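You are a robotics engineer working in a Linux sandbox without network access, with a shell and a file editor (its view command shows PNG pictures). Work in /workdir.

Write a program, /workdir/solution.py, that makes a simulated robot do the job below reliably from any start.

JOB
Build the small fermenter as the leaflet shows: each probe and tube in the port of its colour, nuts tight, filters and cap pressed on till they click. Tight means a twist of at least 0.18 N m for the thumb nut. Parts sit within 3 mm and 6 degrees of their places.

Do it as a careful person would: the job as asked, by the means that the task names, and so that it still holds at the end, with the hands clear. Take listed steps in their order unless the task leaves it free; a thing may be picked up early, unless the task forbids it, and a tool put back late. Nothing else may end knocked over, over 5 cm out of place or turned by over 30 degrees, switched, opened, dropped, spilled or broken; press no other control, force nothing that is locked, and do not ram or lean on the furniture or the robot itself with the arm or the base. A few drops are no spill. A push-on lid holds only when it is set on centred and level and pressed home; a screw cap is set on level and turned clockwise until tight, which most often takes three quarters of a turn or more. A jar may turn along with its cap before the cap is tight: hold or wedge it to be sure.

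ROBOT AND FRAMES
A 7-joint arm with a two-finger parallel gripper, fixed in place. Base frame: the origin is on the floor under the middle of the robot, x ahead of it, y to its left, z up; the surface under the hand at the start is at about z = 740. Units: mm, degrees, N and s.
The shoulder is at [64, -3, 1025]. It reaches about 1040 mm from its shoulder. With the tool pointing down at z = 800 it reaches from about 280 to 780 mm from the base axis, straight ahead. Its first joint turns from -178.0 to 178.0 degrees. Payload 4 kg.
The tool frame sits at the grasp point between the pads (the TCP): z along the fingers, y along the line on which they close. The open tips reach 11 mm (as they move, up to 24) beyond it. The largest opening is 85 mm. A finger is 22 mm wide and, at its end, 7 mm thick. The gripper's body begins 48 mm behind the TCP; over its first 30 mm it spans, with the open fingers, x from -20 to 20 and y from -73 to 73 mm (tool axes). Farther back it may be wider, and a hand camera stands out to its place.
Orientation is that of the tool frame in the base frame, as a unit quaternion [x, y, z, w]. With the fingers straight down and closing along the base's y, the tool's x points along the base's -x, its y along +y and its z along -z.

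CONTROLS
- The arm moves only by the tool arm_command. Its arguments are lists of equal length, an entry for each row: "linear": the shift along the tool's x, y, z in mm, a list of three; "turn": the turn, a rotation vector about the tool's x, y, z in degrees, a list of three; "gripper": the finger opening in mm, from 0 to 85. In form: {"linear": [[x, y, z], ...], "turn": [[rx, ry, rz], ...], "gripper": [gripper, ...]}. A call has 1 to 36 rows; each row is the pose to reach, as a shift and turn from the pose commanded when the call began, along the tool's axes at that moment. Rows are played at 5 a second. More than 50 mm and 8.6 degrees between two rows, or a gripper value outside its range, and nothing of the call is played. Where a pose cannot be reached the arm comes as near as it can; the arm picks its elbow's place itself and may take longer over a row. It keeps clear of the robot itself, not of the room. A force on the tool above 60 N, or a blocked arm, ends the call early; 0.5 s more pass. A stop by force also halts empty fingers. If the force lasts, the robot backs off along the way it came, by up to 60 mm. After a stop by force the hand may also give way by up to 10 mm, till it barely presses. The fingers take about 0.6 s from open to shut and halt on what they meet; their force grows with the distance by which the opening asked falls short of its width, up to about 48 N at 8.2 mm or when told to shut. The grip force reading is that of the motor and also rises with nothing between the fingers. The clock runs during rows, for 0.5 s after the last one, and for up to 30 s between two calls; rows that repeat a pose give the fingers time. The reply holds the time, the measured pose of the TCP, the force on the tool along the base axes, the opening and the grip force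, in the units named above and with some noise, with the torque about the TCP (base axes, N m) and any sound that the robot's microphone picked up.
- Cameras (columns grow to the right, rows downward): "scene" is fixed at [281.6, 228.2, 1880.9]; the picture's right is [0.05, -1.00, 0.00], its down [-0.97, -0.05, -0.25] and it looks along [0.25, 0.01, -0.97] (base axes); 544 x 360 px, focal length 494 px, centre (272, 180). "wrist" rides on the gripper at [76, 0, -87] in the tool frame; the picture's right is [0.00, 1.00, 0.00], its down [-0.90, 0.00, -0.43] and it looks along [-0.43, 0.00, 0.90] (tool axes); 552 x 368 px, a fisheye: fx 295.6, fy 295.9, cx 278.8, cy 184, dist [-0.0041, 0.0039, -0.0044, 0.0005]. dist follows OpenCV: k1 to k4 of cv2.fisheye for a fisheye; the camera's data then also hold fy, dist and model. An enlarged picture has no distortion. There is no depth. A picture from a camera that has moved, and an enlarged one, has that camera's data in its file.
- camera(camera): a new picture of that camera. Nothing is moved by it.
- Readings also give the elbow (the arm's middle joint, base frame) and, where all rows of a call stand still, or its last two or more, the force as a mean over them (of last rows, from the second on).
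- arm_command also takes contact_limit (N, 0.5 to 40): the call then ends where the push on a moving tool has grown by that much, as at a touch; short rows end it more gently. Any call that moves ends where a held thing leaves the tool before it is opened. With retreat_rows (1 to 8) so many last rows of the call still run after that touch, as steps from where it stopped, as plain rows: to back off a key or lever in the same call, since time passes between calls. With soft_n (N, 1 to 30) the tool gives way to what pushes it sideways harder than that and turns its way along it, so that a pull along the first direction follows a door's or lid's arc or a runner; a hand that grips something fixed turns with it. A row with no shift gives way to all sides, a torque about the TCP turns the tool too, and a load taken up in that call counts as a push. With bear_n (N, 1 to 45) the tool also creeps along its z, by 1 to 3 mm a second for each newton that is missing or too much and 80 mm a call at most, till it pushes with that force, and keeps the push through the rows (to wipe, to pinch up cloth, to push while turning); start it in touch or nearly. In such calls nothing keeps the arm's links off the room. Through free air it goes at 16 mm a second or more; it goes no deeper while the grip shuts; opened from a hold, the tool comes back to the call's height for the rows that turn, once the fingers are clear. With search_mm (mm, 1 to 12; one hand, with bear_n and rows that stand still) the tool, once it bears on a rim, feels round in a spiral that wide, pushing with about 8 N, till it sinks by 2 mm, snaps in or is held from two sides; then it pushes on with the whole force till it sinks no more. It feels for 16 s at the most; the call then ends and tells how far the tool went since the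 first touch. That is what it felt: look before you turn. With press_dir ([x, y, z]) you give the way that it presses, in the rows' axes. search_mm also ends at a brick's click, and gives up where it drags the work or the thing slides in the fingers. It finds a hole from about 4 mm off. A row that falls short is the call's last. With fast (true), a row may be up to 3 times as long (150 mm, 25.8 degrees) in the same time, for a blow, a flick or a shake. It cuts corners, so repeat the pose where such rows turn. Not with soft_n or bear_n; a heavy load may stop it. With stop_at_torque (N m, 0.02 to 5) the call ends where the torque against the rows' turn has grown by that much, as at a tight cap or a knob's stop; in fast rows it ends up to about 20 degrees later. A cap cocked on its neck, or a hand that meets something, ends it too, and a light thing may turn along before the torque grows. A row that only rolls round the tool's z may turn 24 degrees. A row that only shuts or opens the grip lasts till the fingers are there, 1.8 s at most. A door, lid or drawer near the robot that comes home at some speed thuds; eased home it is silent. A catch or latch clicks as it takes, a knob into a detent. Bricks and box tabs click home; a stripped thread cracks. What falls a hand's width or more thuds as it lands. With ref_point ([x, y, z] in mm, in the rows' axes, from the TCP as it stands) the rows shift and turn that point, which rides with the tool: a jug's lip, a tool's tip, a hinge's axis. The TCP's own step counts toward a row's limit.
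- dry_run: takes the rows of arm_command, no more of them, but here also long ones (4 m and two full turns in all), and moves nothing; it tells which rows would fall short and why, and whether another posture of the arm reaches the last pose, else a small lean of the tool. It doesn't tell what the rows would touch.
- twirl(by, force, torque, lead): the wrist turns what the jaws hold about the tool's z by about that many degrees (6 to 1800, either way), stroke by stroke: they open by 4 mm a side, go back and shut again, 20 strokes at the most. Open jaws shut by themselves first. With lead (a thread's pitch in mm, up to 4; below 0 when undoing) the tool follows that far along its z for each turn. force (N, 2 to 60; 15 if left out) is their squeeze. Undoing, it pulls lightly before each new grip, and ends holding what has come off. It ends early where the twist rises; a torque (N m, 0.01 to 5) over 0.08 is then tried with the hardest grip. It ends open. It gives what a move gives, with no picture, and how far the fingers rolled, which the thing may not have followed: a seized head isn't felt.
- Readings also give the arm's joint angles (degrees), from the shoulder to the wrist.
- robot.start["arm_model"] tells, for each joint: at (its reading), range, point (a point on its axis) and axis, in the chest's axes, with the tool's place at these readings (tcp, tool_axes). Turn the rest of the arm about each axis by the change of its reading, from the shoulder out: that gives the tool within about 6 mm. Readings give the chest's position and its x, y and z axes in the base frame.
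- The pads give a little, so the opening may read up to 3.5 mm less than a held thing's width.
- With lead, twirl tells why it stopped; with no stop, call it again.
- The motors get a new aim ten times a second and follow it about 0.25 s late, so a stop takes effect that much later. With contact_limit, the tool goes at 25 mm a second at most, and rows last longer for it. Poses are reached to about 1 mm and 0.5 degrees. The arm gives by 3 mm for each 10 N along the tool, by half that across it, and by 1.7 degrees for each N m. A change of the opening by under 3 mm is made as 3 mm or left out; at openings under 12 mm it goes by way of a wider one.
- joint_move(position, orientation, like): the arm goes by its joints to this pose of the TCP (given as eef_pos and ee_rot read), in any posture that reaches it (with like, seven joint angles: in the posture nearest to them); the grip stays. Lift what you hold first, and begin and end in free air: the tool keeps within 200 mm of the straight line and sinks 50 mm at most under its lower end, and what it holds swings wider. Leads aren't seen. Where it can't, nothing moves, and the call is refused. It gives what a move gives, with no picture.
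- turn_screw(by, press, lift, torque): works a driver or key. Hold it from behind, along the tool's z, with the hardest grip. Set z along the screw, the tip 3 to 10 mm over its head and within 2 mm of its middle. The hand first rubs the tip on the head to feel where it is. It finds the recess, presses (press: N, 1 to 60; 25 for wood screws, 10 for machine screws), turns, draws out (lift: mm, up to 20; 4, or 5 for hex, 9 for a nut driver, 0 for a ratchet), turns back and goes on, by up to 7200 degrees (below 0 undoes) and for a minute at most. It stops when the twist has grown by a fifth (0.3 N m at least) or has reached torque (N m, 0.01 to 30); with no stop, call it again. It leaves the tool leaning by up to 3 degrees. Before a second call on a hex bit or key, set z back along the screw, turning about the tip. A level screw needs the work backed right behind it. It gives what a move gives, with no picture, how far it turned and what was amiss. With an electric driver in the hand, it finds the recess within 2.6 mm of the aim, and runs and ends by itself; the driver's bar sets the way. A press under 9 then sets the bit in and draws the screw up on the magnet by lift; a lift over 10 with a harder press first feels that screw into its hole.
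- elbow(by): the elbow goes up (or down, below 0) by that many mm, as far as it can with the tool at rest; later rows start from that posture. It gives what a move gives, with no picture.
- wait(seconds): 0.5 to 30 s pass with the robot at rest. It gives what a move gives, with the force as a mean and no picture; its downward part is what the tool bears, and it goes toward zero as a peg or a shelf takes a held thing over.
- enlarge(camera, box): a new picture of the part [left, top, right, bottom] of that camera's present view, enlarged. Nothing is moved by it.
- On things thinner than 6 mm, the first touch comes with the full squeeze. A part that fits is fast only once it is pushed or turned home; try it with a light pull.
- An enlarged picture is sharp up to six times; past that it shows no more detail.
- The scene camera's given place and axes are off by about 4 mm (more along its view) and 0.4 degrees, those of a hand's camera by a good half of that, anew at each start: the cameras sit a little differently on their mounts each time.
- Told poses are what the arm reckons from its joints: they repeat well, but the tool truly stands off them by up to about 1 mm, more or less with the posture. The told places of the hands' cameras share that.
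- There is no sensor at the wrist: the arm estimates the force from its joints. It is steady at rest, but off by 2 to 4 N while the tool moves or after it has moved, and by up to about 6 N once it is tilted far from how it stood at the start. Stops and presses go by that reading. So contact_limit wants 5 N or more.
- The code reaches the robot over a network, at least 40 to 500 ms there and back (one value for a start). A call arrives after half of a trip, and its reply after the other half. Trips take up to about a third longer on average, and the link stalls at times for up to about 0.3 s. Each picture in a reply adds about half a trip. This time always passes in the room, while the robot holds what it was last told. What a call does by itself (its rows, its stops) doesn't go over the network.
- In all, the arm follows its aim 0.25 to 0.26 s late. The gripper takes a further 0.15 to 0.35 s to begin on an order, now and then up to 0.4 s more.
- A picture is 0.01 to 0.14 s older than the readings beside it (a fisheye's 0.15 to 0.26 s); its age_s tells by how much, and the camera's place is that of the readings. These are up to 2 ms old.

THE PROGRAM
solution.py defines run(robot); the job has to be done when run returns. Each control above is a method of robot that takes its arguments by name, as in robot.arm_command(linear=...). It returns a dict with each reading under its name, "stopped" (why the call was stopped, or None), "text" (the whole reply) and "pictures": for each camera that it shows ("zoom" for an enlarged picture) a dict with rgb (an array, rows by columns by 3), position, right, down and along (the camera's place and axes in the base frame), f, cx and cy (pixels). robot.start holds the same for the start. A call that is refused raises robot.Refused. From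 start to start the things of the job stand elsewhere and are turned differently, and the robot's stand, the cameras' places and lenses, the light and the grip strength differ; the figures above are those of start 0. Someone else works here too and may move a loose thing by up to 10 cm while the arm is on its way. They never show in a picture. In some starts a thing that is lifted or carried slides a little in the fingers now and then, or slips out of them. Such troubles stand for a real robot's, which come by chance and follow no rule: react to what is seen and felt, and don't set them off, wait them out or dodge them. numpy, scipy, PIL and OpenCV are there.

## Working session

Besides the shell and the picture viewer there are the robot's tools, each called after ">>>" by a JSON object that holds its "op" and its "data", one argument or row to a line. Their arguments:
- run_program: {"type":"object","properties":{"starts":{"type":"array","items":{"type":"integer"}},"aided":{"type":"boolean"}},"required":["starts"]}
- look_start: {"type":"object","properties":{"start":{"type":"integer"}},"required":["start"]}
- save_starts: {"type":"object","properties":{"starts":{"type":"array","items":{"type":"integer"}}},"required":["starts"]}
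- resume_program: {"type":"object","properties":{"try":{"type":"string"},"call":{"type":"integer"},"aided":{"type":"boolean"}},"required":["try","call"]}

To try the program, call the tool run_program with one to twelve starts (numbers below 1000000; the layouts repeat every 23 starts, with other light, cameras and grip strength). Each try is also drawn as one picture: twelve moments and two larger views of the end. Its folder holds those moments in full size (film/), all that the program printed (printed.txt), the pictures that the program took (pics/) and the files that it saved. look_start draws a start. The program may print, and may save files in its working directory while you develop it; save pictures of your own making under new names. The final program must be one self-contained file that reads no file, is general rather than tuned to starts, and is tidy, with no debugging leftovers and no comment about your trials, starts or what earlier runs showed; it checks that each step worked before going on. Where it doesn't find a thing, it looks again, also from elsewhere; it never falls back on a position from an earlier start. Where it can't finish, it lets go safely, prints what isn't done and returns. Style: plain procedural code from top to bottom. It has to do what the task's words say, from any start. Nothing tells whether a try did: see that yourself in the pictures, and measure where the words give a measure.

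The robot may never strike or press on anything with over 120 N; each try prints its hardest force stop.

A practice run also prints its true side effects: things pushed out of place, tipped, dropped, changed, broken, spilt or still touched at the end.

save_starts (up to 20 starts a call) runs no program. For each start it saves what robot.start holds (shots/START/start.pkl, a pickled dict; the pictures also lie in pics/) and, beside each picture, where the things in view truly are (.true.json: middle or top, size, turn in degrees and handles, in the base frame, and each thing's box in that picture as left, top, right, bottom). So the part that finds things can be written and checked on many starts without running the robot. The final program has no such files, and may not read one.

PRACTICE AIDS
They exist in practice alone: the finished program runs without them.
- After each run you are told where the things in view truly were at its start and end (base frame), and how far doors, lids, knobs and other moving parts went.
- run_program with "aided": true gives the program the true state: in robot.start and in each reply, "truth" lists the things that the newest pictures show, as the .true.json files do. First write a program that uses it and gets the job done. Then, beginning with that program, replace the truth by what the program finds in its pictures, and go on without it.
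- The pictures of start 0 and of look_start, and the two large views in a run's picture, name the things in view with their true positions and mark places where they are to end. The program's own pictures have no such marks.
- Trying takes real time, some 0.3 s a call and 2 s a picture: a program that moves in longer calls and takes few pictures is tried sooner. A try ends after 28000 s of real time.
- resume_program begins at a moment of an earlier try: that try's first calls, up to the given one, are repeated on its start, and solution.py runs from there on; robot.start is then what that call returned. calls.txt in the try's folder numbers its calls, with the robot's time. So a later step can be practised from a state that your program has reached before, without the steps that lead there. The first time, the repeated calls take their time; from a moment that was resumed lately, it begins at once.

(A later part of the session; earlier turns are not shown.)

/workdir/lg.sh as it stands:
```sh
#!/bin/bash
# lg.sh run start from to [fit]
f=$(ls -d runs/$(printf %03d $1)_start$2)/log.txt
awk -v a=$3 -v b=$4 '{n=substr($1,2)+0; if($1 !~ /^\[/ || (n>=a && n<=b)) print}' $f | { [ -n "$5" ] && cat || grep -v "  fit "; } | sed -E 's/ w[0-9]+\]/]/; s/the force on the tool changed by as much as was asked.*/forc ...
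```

```bash
cd /workdir; ./lg.sh 26 17 198 222 fit | sed 's/M \[[^]]*\]//; s/ op.*stopped.*/ STOP/' | cut -c1-130; ./lg.sh 26 7 730 745 fit | sed 's/M \[[^]]*\]//; s/ op.*stopped.*/ STOP/' | cut -c1-130
```

```text
[198 t386] take nut -> True
[202 t392] fit f202_075 [540.2 95.01 898.5 ] d [-0.66 -0.05 0.37] tilt [-0.88 -0.17] yaw -20.2 s 0.57
[202 t392] fit f202_076 [540.27 95.01 898.56] d [0.06 0. 0.07] tilt [-1.01 -0.12] yaw -20.2 s 0.57
[202 t392] check_load -> (True, array([-0.14, -0.21, 26.53]), array([ -0.83, -0.1 , -57.29]))
[203 t392] fit f203_077 [587.51 149.46 740. ] d [ 0.62 -0.65 0. ] tilt [0. 0.] yaw 179.9 s 0.65
[203 t392] resight -> True
[205 t395] {'cl': 9.0} pos [541.1 94.3 900.3] F [-0.8, 1.7, 0.0]  STOP
[208 t400] fit f208_078 [541.14 94.84 898.8 ] d [0.02 0.03 0.15] tilt [-0.35 -0.04] yaw -20.3 s 0.58
[208 t400] fit f208_079 [541.12 94.84 898.76] d [-0.02 -0.01 -0.04] tilt [-0.37 -0.06] yaw -20.3 s 0.58
[208 t400] check_load -> (True, array([-0.11, -0.23, 26.38]), array([ -1.08, -0.05, -57.29]))
[209 t400] fit f209_080 [587.21 149.72 740. ] d [-0.31 0.26 0. ] tilt [0. 0.] yaw 179.9 s 0.64
[209 t400] resight -> True
[211 t403] {'cl': 14.0} pos [542. 94.6 900.9] F [-1.3, 1.7, -1.3]  STOP
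[214 t408] {'cl': 14.0} pos [542.6 94.4 901.4] F [-0.9, 3.2, -0.5]  STOP
[217 t412] {'cl': 14.0} pos [540.3 93.9 893.7] F [-2.0, -0.5, 8.9]  op 25.2 
[217 t414] insert -> True
[220 t418] fit f220_081 [587.25 149.6 740. ] d [ 0.04 -0.12 0. ] tilt [0. 0.] yaw 179.8 s 0.67
[220 t418] resight -> True
[221 t418] fit f221_082 [539.38 93.95 867. ] d [-1.35 -0.69 0. ] tilt [0. 0.] yaw -20.3 s 0.51
[221 t418] in_place nut -> True
[221 t418] confirm nut -> True
[221 t418] plan_strokes nut -> (0, 151.13742742972613, 265)
[730 t1444] take motor -> True
[734 t1452] fit f734_163 [606.97 235.07 913.3 ] d [ 0.14 -0.15 0.29] tilt [0.18 0.42] yaw -69.9 s 0.28
[734 t1452] fit f734_164 [601.29 237.06 917.56] d [-3.55 1.63 -0.27] tilt [ 2.93 -1.13] yaw -69.2 s 0.46
[734 t1452] check_load -> (True, array([-36.65, -0.76, 56.29]), array([ 35.24, 0.54, -45.18]))
[735 t1452] fit f735_165 [606.4 235.25 740. ] d [ 0.84 -0.23 0. ] tilt [0. 0.] yaw -170.6 s 0.71
[735 t1452] resight -> True
[737 t1455] {'cl': 9.0} pos [601. 236.3 953.7] F [0.8, -0.6, 0.3]  STOP
[740 t1461] fit f740_166 [608.07 234.81 912.2 ] d [0.49 0.07 0.66] tilt [0.17 0.36] yaw -69.2 s 0.43
[740 t1461] fit f740_167 [605.14 235.38 912.43] d [-2.93 0.57 0.23] tilt [ 2.6 -0.05] yaw -69.2 s 0.44
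[740 t1461] check_load -> (True, array([-35.88, -0.9 , 56.07]), array([ 35.33, 0.51, -45.11]))
[741 t1461] fit f741_168 [606.36 234.97 740. ] d [-0.05 -0.28 0. ] tilt [0. 0.] yaw -170.6 s 0.67
[741 t1461] resight -> True
[743 t1465] {'cl': 14.0} pos [603.1 235.3 951.7] F [-1.8, 1.2, -1.2]  STOP
```

```bash
cd /workdir; wc -l dev/p*.py; cat dev/p0_head.py dev/p1_motion.py
```

```text
  107 dev/p0_head.py
  288 dev/p1_motion.py
  174 dev/p2_edges.py
  127 dev/p3_find.py
  262 dev/p4_close.py
  186 dev/p5_hand.py
  279 dev/p6_job.py
   14 dev/pk.py
   32 dev/plan_test.py
 1469 total
"""Builds the small fermenter in the order of its leaflet. Units: mm, degrees, N."""
import functools
import itertools

import cv2
import numpy as np
from scipy.optimize import least_squares
from scipy.spatial.transform import Rotation

EAST, NORTH, UP = np.eye(3)
LEVEL = np.eye(3)
TABLE = 740.0

SHOULDER = np.array([60.0, 0.0, 1025.0])
UPPER_ARM, FOREARM, HAND_LENGTH = 420.8, 314.4, 309.5
LONGEST_STRETCH = 722.0
STAND_HEIGHT, SIDE_ROOM = 310.0, 100.0

# Ranges of log lightness, log red/green and log blue/green, once the mat has set the white balance.
MAT_TINT = np.array([-0.19, 0.0, -0.17])
COLOURS = {
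    "mat": [(-1.0, 0.3), (-0.26, -0.12), (-0.23, -0.11)],
    "metal": [(-1.3, 0.8), (-0.07, 0.05), (-0.08, 0.10)],
    "white": [(-0.2, 0.8), (-0.06, 0.05), (-0.08, 0.10)],
    "black": [(-2.0, -0.3), (-0.07, 0.07), (-0.10, 0.08)],
    "tan": [(-0.6, 0.5), (0.06, 0.18), (-0.25, -0.10)],
    "red": [(-1.5, 0.2), (0.35, 1.5), (-0.3, 0.1)],
    "green": [(-1.5, -0.2), (-1.0, -0.26), (-0.7, -0.22)],
    "yellow": [(-1.2, 0.3), (0.0, 0.3), (-1.4, -0.35)],
    "purple": [(-1.5, 0.1), (0.08, 0.6), (0.2, 0.9)],
    "blue": [(-1.5, 0.3), (-0.7, -0.05), (0.15, 0.9)],
}

# Parts are turned shapes, given as (radius, height over the foot): the outer profile, the bore and the rims that
# show as edges. A patch is (inner radius, outer radius, height, colour) of a face seen from above.
PROBE = dict(outer=[(4.5, 0), (6, 2), (6, 75), (8.8, 75), (8.8, 103.3), (8, 105), (5, 105), (5, 112)],
             rims=[(6, 2.3), (8.8, 75), (8.8, 103.3), (8, 105), (5, 105), (4.6, 112.3)])
SHAPES = {
    "vessel": dict(outer=[(85, 0), (85, 12), (11, 12), (11, 39.3)],
                   rims=[(84.25, 12), (11, 39.3), (7.1, 40), (4.1, 37)], patch=(70, 82, 12, "metal")),
    "plate": dict(outer=[(82.5, 0), (82.5, 10), (15, 10), (15, 32)],
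                  rims=[(82.5, 10), (14.5, 32), (5, 32)], patch=(52, 62, 10, "tan")),
    "gasket": dict(outer=[(67, 0), (67, 5)], bore=[(52, 0), (52, 5)],
                   rims=[(67, 5), (52, 5)], patch=(54, 65, 5, "red")),
    "motor": dict(outer=[(19, 0), (19, 72)],
                  rims=[(16.5, 72), (19, 66), (19, 24), (19, 0)], patch=(0, 14, 72, "metal")),
    "impeller": dict(outer=[(9, 0), (9, 7), (17, 7), (17, 9), (9, 9), (9, 18)], bore=[(4.5, 0), (4.5, 16), (6.5, 18)],
                     rims=[(17, 9), (9, 18), (6.5, 18), (4.5, 16)], patch=(7, 16, 11, "metal")),
    "nut": dict(outer=[(13, 0), (13, 14.5)], bore=[(4.2, 0), (4.2, 14), (4.8, 14.5)],
                rims=[(12.7, 14.5), (4.8, 14.5), (13, 0)], patch=(6, 11.5, 14.5, "black")),
    "white filter": dict(outer=[(8.5, 0), (8.5, 10.5), (16, 10.5), (16, 18), (15, 19), (3, 19), (3, 26)],
                         rims=[(16, 18.2), (15, 19.2), (16, 10.5), (3, 26)], patch=(4, 14, 19, "white")),
    "blue filter": dict(outer=[(8.5, 0), (8.5, 10.5), (13, 10.5), (13, 18), (12, 19), (3, 19), (3, 26)],
                        rims=[(13, 18), (12, 19), (13, 10.5), (3, 26)], patch=(6, 11.5, 19, "blue")),
    "sleeve": dict(outer=[(8.7, 0), (8.7, 20)], bore=[(4.5, 0), (4.5, 18), (6.5, 20)],
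                   rims=[(8.7, 20), (6.5, 20), (4.5, 18), (8.7, 0)], patch=(6.5, 8.2, 20, "white")),
    "cap": dict(outer=[(8.5, 0), (8.5, 16), (6.5, 18)],
                rims=[(8.5, 16), (6.5, 18), (8.5, 0.5)], patch=(0, 8, 14, "green")),
    "shaft": dict(outer=[(2.5, 0), (4, 1.5), (4, 132.5), (2.5, 134)], rims=[(4, 1.5), (4, 132.5), (2.5, 134)]),
    "purple probe": dict(PROBE, patch=(0, 8, 92, "purple")),
    "yellow probe": dict(PROBE, patch=(0, 8, 92, "yellow")),
    "red probe": dict(PROBE, patch=(0, 8, 92, "red")),
    "condenser": dict(outer=[(4.5, 0), (6, 2), (6, 30), (11.2, 30), (11.2, 84.5), (10.6, 86), (3, 86), (3, 95)],
                      rims=[(6, 2), (11.3, 29.5), (11.2, 39.2), (11.3, 77.5), (10.6, 86), (3, 94), (1.8, 95)],
                      patch=(0, 10, 84, "black")),
    "harvest tube": dict(outer=[(3, 0), (3, 67), (6, 67), (6, 85), (8.9, 85), (8.9, 106), (8, 107), (3, 107), (3, 116)],
                         rims=[(3, 1), (6, 67), (8.9, 85), (8.9, 106), (8, 107), (3, 114.7), (1.8, 116)],
                         patch=(0, 8, 97, "green")),
    "sparger": dict(outer=[(3, 0), (3, 82), (6, 82), (6, 100), (8.9, 100), (8.9, 121), (8, 122), (3, 122), (3, 131)],
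                    rims=[(3, 1), (6, 82), (8.9, 100), (8.9, 121), (8, 122), (3, 129.7), (1.8, 131)],
                    patch=(0, 8, 112, "blue")),
}
LOOSE = {"plate": 1, "vessel": 1, "gasket": 1, "blue filter": 1, "cap": 1, "white filter": 1, "nut": 3, "motor": 1,
         "impeller": 2, "sleeve": 1}
# Holes of the rack, as (away from the front row, along the rows) from the shaft's hole.
RACK = {"shaft": (0, 0), "harvest tube": (0, 48), "condenser": (0, -48), "sparger": (48, 72), "red probe": (48, 24),
        "yellow probe": (48, -24), "purple probe": (48, -72)}
RACK_FLOOR, RACK_TOP, GASKET_STAND = 5.0, 35.0, 12.0
# Angles round the plate, from its triangle.
PORTS = {"red probe": 0, "harvest tube": 60, "yellow probe": 120, "condenser": 180, "purple probe": 240, "sparger": 300}
STUDS = (50, 180, 310)
PORT_CIRCLE, STUD_CIRCLE = 37.0, 72.0
# Where the fingers take a part: its width there, and the height of their tips over its foot.
GRIPS = {"shaft": (8, 104), "impeller": (44, 2.5), "sleeve": (18, 3), "gasket": (15, -1), "plate": (30, 17),
         "nut": (26, 3), "purple probe": (18, 82), "yellow probe": (18, 82), "red probe": (18, 82),
         "condenser": (22.5, 62), "harvest tube": (18, 88), "sparger": (18, 103), "motor": (38, 46),
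         "cap": (17, 4), "white filter": (32, 9), "blue filter": (26, 9)}
# The steps of the leaflet: the part, the angle and radius of its seat round the vessel's axis, the seat's height over
# the table, the way from first touch down to the seat, and how far the part may slide down there by itself.
STEPS = [("shaft", 0, 0, 16, 24, 0), ("impeller", 0, 0, 40, 110, 66), ("sleeve", 0, 0, 58, 92, 48),
         ("impeller", 0, 0, 78, 72, 30), ("gasket", 0, 0, 105, 31, 9), ("plate", 0, 0, 110, 40, 0)]
STEPS += [("nut", angle, STUD_CIRCLE, 127, 9, 0) for angle in STUDS]
STEPS += [(kind, PORTS[kind], PORT_CIRCLE, 126 - stem, stem, 0) for kind, stem in (
    ("purple probe", 75), ("yellow probe", 75), ("red probe", 75), ("condenser", 30), ("harvest tube", 85), ("sparger", 100))]
STEPS += [("motor", 0, 0, 121, 29, 0), ("cap", PORTS["harvest tube"], PORT_CIRCLE, 149, 8, 0),
          ("white filter", PORTS["condenser"], PORT_CIRCLE, 183, 8, 0),
          ("blue filter", PORTS["sparger"], PORT_CIRCLE, 149, 8, 0)]
# Push-on parts, with the height of the face that the finger tips press on and the opening for it.
PUSH_ON = {"cap": (18, 0), "white filter": (19, 12), "blue filter": (19, 12)}
# A nut's thread; the twist that stops a stroke, and the turn by which the fingers then draw it up till they slip.
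PITCH, THREAD_RUN, TIGHT, PROOF = 1.25, 7.0, 0.25, 25.0
HOVER = 22.0
LEANS = (0, 3, 6, 10, -8, 15, 20, -16, 25, 30, 35, 40, 50)

STATE = {}


# ---------------------------------------------------------------- geometry of the arm and the hand

def unit(vectors):
    vectors = np.asarray(vectors, float)
    return vectors / np.maximum(np.linalg.norm(vectors, axis=-1, keepdims=True), 1e-9)


def spin(degrees):
    return Rotation.from_euler("z", degrees, degrees=True).as_matrix()


def polar(radius, degrees, z=0.0):
    return np.array([radius * np.cos(np.radians(degrees)), radius * np.sin(np.radians(degrees)), z])


def bearing(vector):
    return float(np.degrees(np.arctan2(vector[1], vector[0])))


def wrap(degrees):
    return (degrees + 180.0) % 360.0 - 180.0


def span(a, b):
    """Distance between two places as seen from above."""
    return float(np.hypot(a[0] - b[0], a[1] - b[1]))


def hand_frame(heading, lean):
    """Fingers down, leaning toward the heading; the camera is on that side too."""
    return spin(heading) @ Rotation.from_euler("y", -lean, degrees=True).as_matrix() @ np.diag([1.0, -1.0, -1.0])


def stretch(position, frame):
    return float(np.linalg.norm(position - HAND_LENGTH * frame[:, 2] - SHOULDER))


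def posture(position, frame):
    """Joint angles for a pose, with the elbow straight up."""
    wrist = position - HAND_LENGTH * frame[:, 2] - SHOULDER
    reach = np.linalg.norm(wrist)
    elbow = np.arccos(np.clip((reach ** 2 - UPPER_ARM ** 2 - FOREARM ** 2) / (2 * UPPER_ARM * FOREARM), -1, 1))
    shoulder = np.arccos(wrist[2] / reach) - np.arctan2(FOREARM * np.sin(elbow), UPPER_ARM + FOREARM * np.cos(elbow))
    forearm = spin(bearing(wrist)) @ Rotation.from_euler("y", shoulder + elbow).as_matrix()
    m = forearm.T @ frame @ spin(180)
    return np.degrees([np.radians(bearing(wrist)), shoulder, 0.0, elbow, -np.arctan2(m[1, 2], m[0, 2]),
                       np.arccos(np.clip(m[2, 2], -1, 1)), -np.arctan2(m[2, 1], -m[2, 0])])


def pose_of(joints):
    """The pose for joint angles, with the elbow straight up."""
    upper = Rotation.from_euler("ZY", joints[:2], degrees=True).as_matrix()
    forearm = upper @ Rotation.from_euler("y", joints[3], degrees=True).as_matrix()
    frame = forearm @ Rotation.from_euler("ZYZ", joints[4:] * [-1, 1, -1], degrees=True).as_matrix() @ spin(180)
    return SHOULDER + UPPER_ARM * upper[:, 2] + FOREARM * forearm[:, 2] + HAND_LENGTH * frame[:, 2], frame


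def awkwardness(position, frame):
    """Zero for an easy pose, growing toward the limits of the arm and infinite beyond them."""
    reach, joints = stretch(position, frame), posture(position, frame)
    if not 260 < reach < LONGEST_STRETCH or abs(joints[4]) > 100 or joints[5] > 112 or abs(joints[6]) > 165:
        return np.inf
    return (max(0.0, reach - 680) / 15) ** 2 + (max(0.0, 30 - joints[5]) / 8) ** 2 \
        + (joints[4] / 50) ** 2 + (joints[6] / 130) ** 2


def tip_depth(opening):
    """How far the finger tips stand beyond the TCP."""
    return float(np.sqrt(57.5 ** 2 - (opening / 2 - 5.7) ** 2) - 33.0)


def block(x, y, z, step):
    """Points on the faces of a box."""
    axes = [np.linspace(a, b, int(abs(b - a) / step) + 2) for a, b in (x, y, z)]
    points = np.stack(np.meshgrid(*axes), -1).reshape(-1, 3)
    return points[sum((points[:, i] == axes[i][0]) | (points[:, i] == axes[i][-1]) for i in range(3)) > 0]


@functools.lru_cache(maxsize=None)
def hand_points(opening):
    """Points on the skin of the hand, in the tool frame."""
    tip, half = tip_depth(opening), opening / 2
    side = [block((-11, 11), (half, half + 7), (tip - 7, tip), 3.5),
            block((-11, 11), (half, half + 13.5), (tip - 38, tip - 7), 4.5),
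            block((-14, 14), (half, half + 31), (tip - 56, tip - 43), 6),
            block((-14, 14), (half, half + 15), (tip - 43, tip - 38), 6)]
    for share in np.linspace(0.2, 1, 5):
        y, z = (half + 7) * (1 - share) + 13 * share, (tip - 44) * (1 - share) - 77 * share
        side.append(block((-19.5, 19.5), (y - 6.5, y + 6.5), (z - 3, z + 3), 6.5))
        y, z = (half + 25) * (1 - share) + 61 * share, (tip - 50) * (1 - share) - 68 * share
        side.append(block((-14, 14), (y - 7, y + 7), (z - 4, z + 4), 7))
    side = np.vstack(side)
    return np.vstack([side, side * [1, -1, 1], block((-20, 20), (-20, 20), (-60, -48), 5),
                      block((-20, 20), (-43, 43), (-95, -60), 10), block((-56, 38), (-38, 38), (-135, -80), 14),
                      block((62, 99), (-15, 15), (-118, -77), 10), block((-48, 76), (-50, 50), (-350, -135), 30)])


def clearance(points, columns):
    """Least distance from points to upright tubes (x, y, inner radius, outer radius, top) and the room."""
    near, far, right, left = STATE["mat"]
    x, y, height = (points - TABLE * UP).T
    leaflet = far + 5 + 0.5 * height - x
    behind_rack = np.maximum(far + 40 - x, y - (left - 690))
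    corner = np.maximum(far - 38 - x, left - 215 - y)
    stands = np.maximum(np.minimum(leaflet, np.minimum(behind_rack, corner)), height - STAND_HEIGHT)
    least = min(stands.min(), np.min(y - right + SIDE_ROOM), np.min(np.maximum(left + 20 - y, height - 150)))
    middle = points.mean(0)
    size = np.max(np.hypot(*(points - middle)[:, :2].T))
    for x, y, inner, outer, top in columns:
        low = points[points[:, 2] < top + 25]
        if len(low) and span(middle, (x, y)) < size + outer + 25:
            r = np.hypot(low[:, 0] - x, low[:, 1] - y)
            aside, above = np.maximum(r - outer, inner - r if inner else -np.inf), low[:, 2] - top
            gaps = np.where((aside > 0) & (above > 0), np.hypot(aside, above), np.maximum(aside, above))
            least = min(least, gaps.min())
    return float(least)


def hand_clearance(position, frame, opening, columns):
    """The room round the hand at a pose, and round what it holds."""
    points = hand_points(round(opening))
    if STATE["held"]:
        foot, axes = STATE["held"]["grip"]
        skin = [polar(r, a, z) for r, z in SHAPES[STATE["held"]["kind"]]["outer"] for a in range(0, 360, 30)]
        points = np.vstack([points, foot + skin @ axes.T])
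    return clearance(position + points @ frame.T, columns)


# ---------------------------------------------------------------- moving

def note(reply):
    """Keep the readings of a reply. Where a call chose its own end, the pose read stands in for the commanded one."""
    STATE["reading"] = reply
    STATE["position"] = np.array(reply["eef_pos"], float)
    STATE["frame"] = Rotation.from_quat(reply["ee_rot"]).as_matrix()
    STATE["heard"] += " " + str(reply.get("heard") or "")
    astray = np.linalg.norm(STATE["position"] - STATE["aim"]) > 12 + np.linalg.norm(reply["force"])
    if astray or reply["stopped"] and "row's line" not in reply["text"]:
        STATE["aim"], STATE["aim_frame"] = STATE["position"].copy(), STATE["frame"].copy()
    if STATE["held"] and reply["opening"] < STATE["opening"] + 2.5:
        raise LookupError("the %s slipped out of the fingers" % STATE["held"]["kind"])
    return reply


def play(shifts, turns, **options):
    """Play rows that are given as shifts and rotation vectors along the base axes."""
    axes, share = STATE["aim_frame"], 1.0
    reply = STATE["robot"].arm_command(linear=(shifts @ axes).tolist(), turn=(turns @ axes).tolist(),
                                       gripper=[STATE["opening"]] * len(shifts), **options)
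    if "row's line" in reply["text"]:
        share = (reply["eef_pos"] - STATE["aim"]) @ shifts[-1] / max(shifts[-1] @ shifts[-1], 1e-6)
    STATE["aim"] = STATE["aim"] + share * shifts[-1]
    STATE["aim_frame"] = Rotation.from_rotvec(np.clip(share, 0, 1) * turns[-1], degrees=True).as_matrix() @ axes
    return note(reply)


def move(position=None, frame=None, opening=None, step=30.0, rest=0, **options):
    """Go straight to a pose, in rows of at most step mm, and stay for some rows more."""
    shift = np.zeros(3) if position is None else position - STATE["aim"]
    turn = np.zeros(3) if frame is None else Rotation.from_matrix(frame @ STATE["aim_frame"].T).as_rotvec(degrees=True)
    STATE["opening"] = STATE["opening"] if opening is None else float(np.clip(opening, 0, 85))
    count = int(np.clip(np.ceil(max(np.linalg.norm(shift) / step, np.linalg.norm(turn) / 6.0)), 1, 36 - rest))
    shares = np.concatenate([np.arange(1, count + 1) / count, np.ones(rest)])[:, None]
    return play(shares * shift, shares * turn, **options)


def turn_about(point, degrees, sink=0.0, pace=8.4, **options):
    """Turn the hand about the upright line through a point, pace degrees a row, and let it sink meanwhile."""
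    count = max(1, int(np.ceil(abs(degrees) / pace)))
    shares, arm = np.arange(1, count + 1) / count, STATE["aim"] - point
    shifts = np.array([spin(share * degrees) @ arm - arm - share * sink * UP for share in shares])
    return play(shifts, shares[:, None] * degrees * UP, **options)


def swing(position, frame):
    """Go to a pose in free air by the joints, with the elbow up; by a straight move if that is refused."""
    try:
        reply = STATE["robot"].joint_move(position=position.tolist(), like=posture(position, frame).tolist(),
                                          orientation=Rotation.from_matrix(frame).as_quat().tolist())
    except STATE["robot"].Refused:
        return move(position, frame, step=40.0)
    STATE["aim"], STATE["aim_frame"] = position, frame
    return note(reply)


def gate(position, frame, height):
    """The place at travelling height over a position, drawn toward the robot as far as reach demands."""
    place = np.array([position[0], position[1], max(height, position[2])])
    wrist, limit = place - HAND_LENGTH * frame[:, 2] - SHOULDER, np.clip(stretch(position, frame), 705, LONGEST_STRETCH)
    excess = np.hypot(wrist[0], wrist[1]) - np.sqrt(max(limit ** 2 - wrist[2] ** 2, 300.0 ** 2))
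    return place - max(excess, 0.0) * unit(wrist * [1, 1, 0])


def gates(position, frame):
    """The two ends of a swing from here to a pose, as low as is safe."""
    columns = obstacles()
    lowest = max([TABLE + 140] + [column[4] for column in columns]) + 70
    for height in np.arange(lowest, TABLE + 520, 25.0):
        start, end = gate(STATE["aim"], STATE["aim_frame"], height), gate(position, frame, height)
        way = [pose_of(q) for q in np.linspace(posture(start, STATE["aim_frame"]), posture(end, frame), 14)]
        rooms = [hand_clearance(*pose, STATE["opening"], columns) for pose in way]
        floor = min(hand_clearance(*pose, STATE["opening"], [(0, 0, 0, 2000, lowest - 70)]) for pose in way[::13])
        if min(rooms) > 22 and floor > 22:
            break
    return start, end


def travel(position, frame, opening=None):
    """Rise over everything on the mat, swing across and come down to a pose."""
    position = np.array(position, float)
    for _ in range(3):
        start, end = gates(position, frame)
        if np.linalg.norm(start - STATE["aim"]) > 3:
            move(start, step=40.0)
        swing(end, frame)
        if np.linalg.norm(STATE["position"] - end) < 10:
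            if opening is not None and abs(opening - STATE["opening"]) > 0.5:
                move(opening=opening, rest=2)
            move(position, frame, step=35.0, rest=2)
            if np.linalg.norm(STATE["position"] - position) < 6:
                return
        move(gates(*STATE["park"])[0], step=30.0)
        swing(*STATE["park"])
    raise RuntimeError("the arm did not get where it was sent")


# ---------------------------------------------------------------- taking pictures

def corrected(pic, correction):
    """A wrist picture with its camera moved by a shift and a turn, given along the camera's own axes."""
    axes = np.array(pic["told"][1:]).T
    turned = axes @ Rotation.from_rotvec(correction[3:6], degrees=True).as_matrix()
    return dict(pic, position=pic["told"][0] + axes @ correction[:3],
                right=turned[:, 0], down=turned[:, 1], along=turned[:, 2])


def enlarged(box):
    """An enlarged wrist picture; the camera's place in it also gives the newest pose of the hand."""
    pic = dict(STATE["robot"].enlarge(camera="wrist", box=[int(round(v)) for v in box])["pictures"]["zoom"])
    pic["told"] = [np.array(pic[key], float) for key in ("position", "right", "down", "along")]
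    pic["opening"], pic["held"] = round(STATE["reading"]["opening"]), STATE["held"] and STATE["held"]["kind"]
    STATE["frame"] = Rotation.from_matrix(np.array(pic["told"][1:]).T @ STATE["camera_axes"].T).as_matrix()
    STATE["position"] = pic["told"][0] - STATE["frame"] @ STATE["camera_place"]
    follow_hand()
    return corrected(pic, STATE["correction"])


def snap(point, radius):
    """An enlarged wrist picture of the ball of that radius round a point."""
    lens = STATE["robot"].start["pictures"]["wrist"]
    height, width = lens["rgb"].shape[:2]
    ray = STATE["camera_axes"].T @ (STATE["frame"].T @ (point - STATE["position"]) - STATE["camera_place"])
    angle = np.arctan2(np.hypot(ray[0], ray[1]), ray[2])
    middle = np.array([lens["cx"], lens["cy"]]) + lens["f"] * angle * unit(ray[:2])
    half = np.clip(lens["f"] * np.arcsin(min(0.9, radius / np.linalg.norm(ray))), width / 12, height / 2)
    middle = np.clip(middle, half, [width - half, height - half])
    return enlarged([*(middle - half), *(middle + half)])


def view_pose(point, distance, swivel=0.0):
    """A pose from which the wrist camera sees a point as nearly from above as the arm allows."""
    best = (np.inf, None, None)
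    outward = bearing(point - SHOULDER)
    for slant, ahead in itertools.product(range(-15, 50, 5), (8, 16, 0)):
        eye = point + distance * (UP * np.cos(np.radians(slant)) - polar(np.sin(np.radians(slant)), outward))
        for lean in range(0, 50, 4):
            frame = hand_frame(outward + swivel, lean)
            ray = STATE["camera_axes"].T @ frame.T @ unit(point - eye)
            above = np.degrees(np.arctan2(-ray[1], ray[2]))
            position = eye - frame @ STATE["camera_place"]
            if abs(above - ahead) <= 2 and abs(ray[0]) < 0.55:
                cost = awkwardness(position, frame) + (slant / 12) ** 2 + ((above - 10) / 12) ** 2
                if cost < best[0] and hand_clearance(position, frame, 85, obstacles()) > 20:
                    best = (cost, position, frame)
    return best[1:]


def look_from_above(point, distance, radius, swivel=0.0):
    """Bring the hand over a point and take a picture; None if there is no such view."""
    point = np.array(point, float)
    for farther in (1.0, 1.2, 1.5):
        position, frame = view_pose(point, distance * farther, swivel)
        if position is not None:
            travel(position, frame, opening=None if STATE["held"] else 85.0)
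            return snap(point, radius)
    return None
```

```bash
cd /workdir; cat dev/p2_edges.py dev/p3_find.py
```

```text
# ---------------------------------------------------------------- edges in pictures

def project(pic, points):
    """Pixel places of base-frame points in an undistorted picture."""
    q = (np.asarray(points, float) - pic["position"]) @ np.array([pic["right"], pic["down"], pic["along"]]).T
    return q[..., :2] / np.maximum(q[..., 2:], 1.0) * pic["f"] + [pic["cx"], pic["cy"]]


def sample(image, uv):
    """Values of an image at pixel places; zero outside it."""
    flat = (np.asarray(uv).reshape(-1, 2) - 0.5).astype(np.float32)
    count = len(flat)
    flat = np.concatenate([flat, np.zeros((-count % 1024, 2), np.float32)]).reshape(-1, 1024, 2)
    values = cv2.remap(image, flat, None, cv2.INTER_LINEAR)
    return values.reshape((-1,) + image.shape[2:])[:count].reshape(np.shape(uv)[:-1] + image.shape[2:])


def pixels_per_mm(pic, point):
    return pic["f"] / ((np.asarray(point) - pic["position"]) @ pic["along"])


def edge_field(pic, blur):
    """Edge direction (as a doubled angle) at each pixel, near 1 in length on a clear edge."""
    key = ("edges", round(blur, 1))
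    if key not in pic:
        light = np.log(pic["rgb"].astype(np.float32) + 25.0)
        grey = light.mean(2, keepdims=True)
        smooth = cv2.GaussianBlur(grey + 1.5 * (light - grey), (0, 0), key[1])
        gx = cv2.Scharr(smooth, cv2.CV_32F, 1, 0) / 32
        gy = cv2.Scharr(smooth, cv2.CV_32F, 0, 1) / 32
        field = np.dstack([(gx * gx - gy * gy).sum(2), 2 * (gx * gy).sum(2)])
        size = np.sqrt(np.hypot(field[..., 0], field[..., 1])) + 1e-9
        reach = 2 * int(1.5 * blur + 0.5) + 1
        peak = cv2.dilate(size, cv2.getStructuringElement(cv2.MORPH_ELLIPSE, (reach, reach)))
        floor = max(3.0 * np.percentile(size, 30), 0.015 / blur)
        pic[key] = (field / (size * (peak + floor))[..., None]).astype(np.float32)
    return pic[key]


def inside(shape, foot, axis, points):
    """Which points lie in the material of a turned shape."""
    rel = points - foot
    z = rel @ axis
    r = np.sqrt(np.maximum((rel * rel).sum(-1) - z * z, 0.0))
    outer = np.array(shape["outer"], float)
    solid = (z > outer[0, 1] + 0.1) & (z < outer[-1, 1] - 0.1) & (r < np.interp(z, outer[:, 1], outer[:, 0]) - 0.1)
    if "bore" in shape:
        bore = np.array(shape["bore"], float)
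        solid &= r > np.interp(z, bore[:, 1], bore[:, 0]) + 0.1
    return solid


def unhidden(edges, eye, solids):
    """The edge points that none of the solids, each (shape, foot, axis), hides from the eye."""
    rays = unit(eye - edges[:, :3])
    steps = np.concatenate([np.arange(0.5, 6, 0.5), np.arange(6, 40, 1.5), np.arange(40, 130, 4.0)])
    points = edges[:, None, :3] + rays[:, None] * steps[:, None]
    seen = np.ones(len(edges), bool)
    for shape, foot, axis in solids:
        seen &= ~inside(shape, foot, axis, points).any(1)
    return edges[seen]


def circle(centre, radius, axis=UP, spacing=1.2):
    """Edge points of a circle: rows of place and direction."""
    a = unit(np.cross(axis, [1.0, 0.0, 0.0] if abs(axis[0]) < 0.9 else UP))
    b = np.cross(axis, a)
    turn = np.linspace(0, 2 * np.pi, int(np.clip(2 * np.pi * radius / spacing, 20, 120)), endpoint=False)[:, None]
    return np.hstack([centre + radius * (a * np.cos(turn) + b * np.sin(turn)), b * np.cos(turn) - a * np.sin(turn)])


def segment(start, end, spacing=1.2):
    """Edge points of a straight line."""
    length = np.linalg.norm(end - start)
    count = max(2, int(length / spacing))
    share = (np.arange(count)[:, None] + 0.5) / count
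    return np.hstack([start + share * (end - start), np.tile((end - start) / length, (count, 1))])


def outline(shape, foot, axis, eye):
    """The edges of a turned shape that show from the eye: its rims and the flanks of its cylinders."""
    foot = np.asarray(foot, float)
    edges = [circle(foot + z * axis, r, axis) for r, z in shape["rims"]]
    toward = eye - foot - ((eye - foot) @ axis) * axis
    distance = np.linalg.norm(toward)
    for (r0, z0), (r1, z1) in zip(shape["outer"], shape["outer"][1:]):
        if r0 == r1 and z1 - z0 > 3 and distance > 1.2 * r0:
            steep = np.clip(abs((eye - foot) @ axis - z1) / distance, 1.0, 6.0)
            ahead = toward / distance
            for sign in (-1, 1):
                flank = r0 * (ahead * r0 / distance + sign * np.cross(axis, ahead) * np.sqrt(1 - (r0 / distance) ** 2))
                edges.append(segment(foot + z0 * axis + flank, foot + z1 * axis + flank, 1.2 * steep))
    return unhidden(np.vstack(edges), eye, [(shape, foot, axis)])


def edge_directions(pic, edges):
    """Pixel places of edge points and their normals, plain and as doubled angles."""
    uv = project(pic, edges[:, :3])
    along = unit(project(pic, edges[:, :3] + 0.05 * edges[:, 3:]) - uv)
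    normal = np.stack([along[:, 1], -along[:, 0]], 1)
    return uv, normal, np.stack([normal[:, 0] ** 2 - normal[:, 1] ** 2, 2 * normal[:, 0] * normal[:, 1]], 1)


def in_view(pic, edges, border=3):
    uv = project(pic, edges[:, :3])
    height, width = pic["rgb"].shape[:2]
    return edges[(uv > border).all(1) & (uv < [width - border, height - border]).all(1)]


def agreement(pic, edges, blur=1.0):
    """How well the picture shows these edges, from about 0 to 1."""
    edges = in_view(pic, edges)
    if len(edges) < 10:
        return 0.0
    uv, _, doubled = edge_directions(pic, edges)
    return float((sample(edge_field(pic, blur), uv) * doubled).sum(1).mean())


def best_shift(pic, edges, first, second, reach):
    """The shift within reach along two directions that lays the edges best on the picture."""
    if len(edges) < 10:
        return np.zeros(3)
    edges = edges[np.linspace(0, len(edges) - 1, min(len(edges), 260)).astype(int)]
    scale = pixels_per_mm(pic, edges[:, :3].mean(0))
    step = max(1.3 / scale, reach / 40, 0.25)
    grid = np.arange(-int(reach / step), int(reach / step) + 1) * step
    shifts = (grid[:, None, None] * first + grid[None, :, None] * second).reshape(-1, 3)
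    shifts = shifts[np.linalg.norm(shifts, axis=1) <= reach]
    doubled = edge_directions(pic, edges)[2]
    field = edge_field(pic, max(1.0, 0.8 * step * scale))
    scores = (sample(field, project(pic, edges[None, :, :3] + shifts[:, None])) * doubled).sum(2).mean(1)
    return shifts[np.argmax(scores)]


def best_twist(pic, edges, centre, freedoms, spreads, blur):
    """The small motion (shift, rotation vector in degrees about centre) that lays the edges best on the picture.

    Each freedom is a row of six numbers, and its spread says how far the thing may well be off that way."""
    edges = in_view(pic, edges)
    freedoms = np.array(freedoms, float)
    if len(edges) < 10:
        return np.zeros(6)
    uv, normal, doubled = edge_directions(pic, edges)
    moved = [edges[:, :3] + 0.01 * (f[:3] + np.cross(np.radians(f[3:]), edges[:, :3] - centre)) for f in freedoms]
    slopes = np.stack([(project(pic, p) - uv) / 0.01 for p in moved], 2)
    across = np.einsum("nik,ni->nk", slopes, normal)
    stiffness = 0.002 / np.array(spreads, float) ** 2
    values, vectors = np.linalg.eigh(across.T @ across / len(edges) + np.diag(stiffness) * 10)
    count = len(freedoms)
    pattern = np.array([p for p in itertools.product((0, -1, 1), repeat=count) if np.count_nonzero(p) <= 2])
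    pattern = pattern @ (vectors / np.sqrt(values)).T
    field, best, step = edge_field(pic, blur), np.zeros(count), 0.8 * blur
    for _ in range(80):
        tries = best + step * pattern
        scores = (sample(field, uv + np.einsum("nik,tk->tni", slopes, tries)) * doubled).sum(2).mean(1)
        pick = int(np.argmax(scores - tries ** 2 @ stiffness))
        best = tries[pick]
        step *= 0.5 if pick == 0 else 1.0
        if step < 0.03:
            break
    return best @ freedoms


def fit(pic, model, foot, frame, freedoms, spreads, reach, plane=(EAST, NORTH)):
    """Fit a model, a function of foot and frame that gives edges. Returns foot, frame and agreement."""
    foot = np.array(foot, float)
    for width in (reach, 3.0) if reach > 8 else (reach,) if reach > 0 else ():
        foot = foot + best_shift(pic, model(foot, frame), plane[0], plane[1], width)
    for blur in (1.8, 1.0):
        twist = best_twist(pic, model(foot, frame), foot, freedoms, spreads, blur)
        foot, frame = foot + twist[:3], Rotation.from_rotvec(twist[3:], degrees=True).as_matrix() @ frame
    return foot, frame, agreement(pic, model(foot, frame))


# ---------------------------------------------------------------- finding things from afar

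def height_of(kind):
    return SHAPES[kind]["outer"][-1][1]


def radius_of(kind):
    return 22.0 if kind == "impeller" else max(r for r, _ in SHAPES[kind]["outer"])


def floor_of(kind):
    """The height at which a part's foot stands before it is fitted."""
    return TABLE + (RACK_FLOOR if kind in RACK else GASKET_STAND if kind == "gasket" else 0.0)


def colour_match(rgb, colour):
    """From 0 to 1: how well pixel values fit a named colour."""
    light = np.log(np.asarray(rgb, np.float32) + 10.0) - STATE["white"]
    tint = np.stack([light.mean(-1), light[..., 0] - light[..., 1], light[..., 2] - light[..., 1]], -1)
    low, high = np.array(COLOURS[colour], np.float32).T
    excess = (tint - np.clip(tint, low, high)) / np.float32([0.2, 0.04, 0.04])
    return np.exp(-(excess ** 2).sum(-1))


def grid_pixels(pic, xs, ys, z):
    return project(pic, np.stack(np.meshgrid(xs, ys, [z], indexing="ij"), -1)[:, :, 0])


def find_mat(pic):
    """Take the white balance and the edges of the mat from a wide picture."""
    xs, ys = np.arange(100, 1000, 4.0), np.arange(-700, 1100, 4.0)
    plan = sample(pic["rgb"], grid_pixels(pic, xs, ys, TABLE))
    middle = plan[(xs > 350) & (xs < 650)][:, (ys > 0) & (ys < 500)].reshape(-1, 3)
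    STATE["white"] = (np.median(np.log(middle + 10.0), axis=0) - MAT_TINT).astype(np.float32)
    green = cv2.morphologyEx((colour_match(plan, "mat") > 0.4).astype(np.uint8), cv2.MORPH_OPEN, np.ones((5, 5)))
    _, labels, stats, _ = cv2.connectedComponentsWithStats(green)
    i, j = np.nonzero(labels == 1 + np.argmax(stats[1:, cv2.CC_STAT_AREA]))
    STATE["mat"] = (*np.percentile(xs[i], [0.2, 99.8]), *np.percentile(ys[j], [0.2, 99.8]))


def fingers_mask(pic):
    """1 where a wrist picture shows the room, and 0 where it shows the hand."""
    if "room" not in pic:
        pic["room"] = np.ones(pic["rgb"].shape[:2], np.float32)
        axes = np.array(pic["told"][1:]).T @ STATE["camera_axes"].T
        points = hand_points(pic["opening"])
        points = points[(points[:, 2] > -62) & (points[:, 0] < 30)] - STATE["camera_place"]
        for uv in project(pic, pic["told"][0] + points @ axes.T):
            if np.abs(uv).max() < 1e4:
                cv2.circle(pic["room"], (int(uv[0]), int(uv[1])), int(pic["f"] / 28), 0.0, -1)
    return pic["room"]


def ring_kernels(inner, outer, step):
    """A ring of unit weight, plain and times the doubled angle of its normal."""
    reach = int(outer / step) + 2
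    x, y = np.meshgrid(*[np.arange(-reach, reach + 1) * step] * 2)
    r = np.hypot(x, y) + 1e-6
    ring = np.clip(1 - np.abs(r - np.clip(r, inner, outer)) / step, 0, 1)
    ring /= ring.sum()
    return [k.astype(np.float32) for k in (ring, ring * (x * x - y * y) / r ** 2, ring * 2 * x * y / r ** 2)]


def likeness_map(pic, kind, xs, ys):
    """For each place of a grid: how much a picture looks like that part standing there; NaN where it can't tell."""
    step, shape = xs[1] - xs[0], SHAPES[kind]
    inner, outer, z, colour = shape["patch"]
    uv = grid_pixels(pic, xs, ys, floor_of(kind) + z)
    room, patch = sample(fingers_mask(pic), uv), ring_kernels(inner, outer, step)[0]
    seen = cv2.filter2D(room, -1, patch, borderType=cv2.BORDER_CONSTANT)
    score = cv2.filter2D(room * colour_match(sample(pic["rgb"], uv), colour), -1, patch,
                         borderType=cv2.BORDER_CONSTANT) / np.maximum(seen, 0.1)
    if kind not in RACK:
        rims, edges = [(r, h) for r, h in shape["rims"] if h >= z - 6], 0.0
        for r, h in rims:
            field = edge_field(dict(rgb=sample(pic["rgb"], grid_pixels(pic, xs, ys, floor_of(kind) + h))), 1.0)
            kernels = ring_kernels(r, r, step)
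            edges += r ** 0.5 * sum(cv2.filter2D(field[..., i], -1, kernels[i + 1]) for i in range(2))
        score = np.sqrt(np.maximum(score, 0)) * edges / sum(r ** 0.5 for r, _ in rims)
    return np.where(seen > (0.6 if outer > 30 else 0.95), score, np.nan)


def pooled_map(pics, kind, xs, ys):
    """The likeness of a part at each place, from the two pictures that show it best."""
    maps = np.full((len(pics) + 1, len(xs), len(ys)), -1.0, np.float32)
    for index, pic in enumerate(pics):
        coarse = sample(fingers_mask(pic), grid_pixels(pic, xs[::10], ys[::10], floor_of(kind) + height_of(kind))) > 0
        if coarse.any():
            i, j = (slice(max(0, 10 * k.min() - 10), 10 * k.max() + 10) for k in np.nonzero(coarse))
            likeness = np.nan_to_num(likeness_map(pic, kind, xs[i], ys[j]), nan=-1.0)
            maps[index, i, j] = cv2.dilate(likeness.astype(np.float32), np.ones((3, 3))) if len(pics) > 1 else likeness
    second, best = np.sort(maps, axis=0)[-2:]
    return np.where(second > -1, 0.65 * best + 0.35 * second, 0.9 * best)


def find_rack(pics, kinds):
    """Place and bearing of the rack, from the colours of the heads that stand in it."""
    near, far, right, left = STATE["mat"]
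    xs, ys = np.arange(near, far + 120, 2.0), np.arange(right - 80, left + 80, 2.0)
    maps = {kind: pooled_map(pics, kind, xs, ys).clip(0, 1) for kind in kinds}
    best = (-1.0, None, None)
    for yaw in range(-180, 180, 2):
        total = 0.0
        for kind, likeness in maps.items():
            offset = spin(yaw)[:2, :2] @ RACK[kind] / 2.0
            total = total + np.roll(likeness, -np.round(offset).astype(int), axis=(0, 1)) / len(maps)
        i, j = np.unravel_index(np.argmax(total), total.shape)
        if total[i, j] > best[0]:
            best = (float(total[i, j]), np.array([xs[i], ys[j], TABLE + RACK_FLOOR]), yaw)
    return best[1:]


def candidates(pics, kind, box, count, but=None):
    """The likeliest places of a part within a box (near, far, right, left), away from the things already known."""
    xs, ys = np.arange(box[0] - 70, box[1] + 70, 1.0), np.arange(box[2] - 70, box[3] + 70, 1.0)
    likeness = pooled_map(pics, kind, xs, ys)
    likeness[(xs < box[0]) | (xs > box[1])] = likeness[:, (ys < box[2]) | (ys > box[3])] = -1.0
    found, taken = [], [(x, y, outer) for x, y, _, outer, _ in obstacles(but) if outer > 8]
    for _ in range(count):
        for x, y, radius in taken:
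            cv2.circle(likeness, (int(y - ys[0]), int(x - xs[0])), int(radius + 0.4 * radius_of(kind)), -1.0, -1)
        i, j = np.unravel_index(np.argmax(likeness), likeness.shape)
        found.append((float(likeness[i, j]), np.array([xs[i], ys[j], floor_of(kind)])))
        taken = [(xs[i], ys[j], radius_of(kind))]
    return found
```

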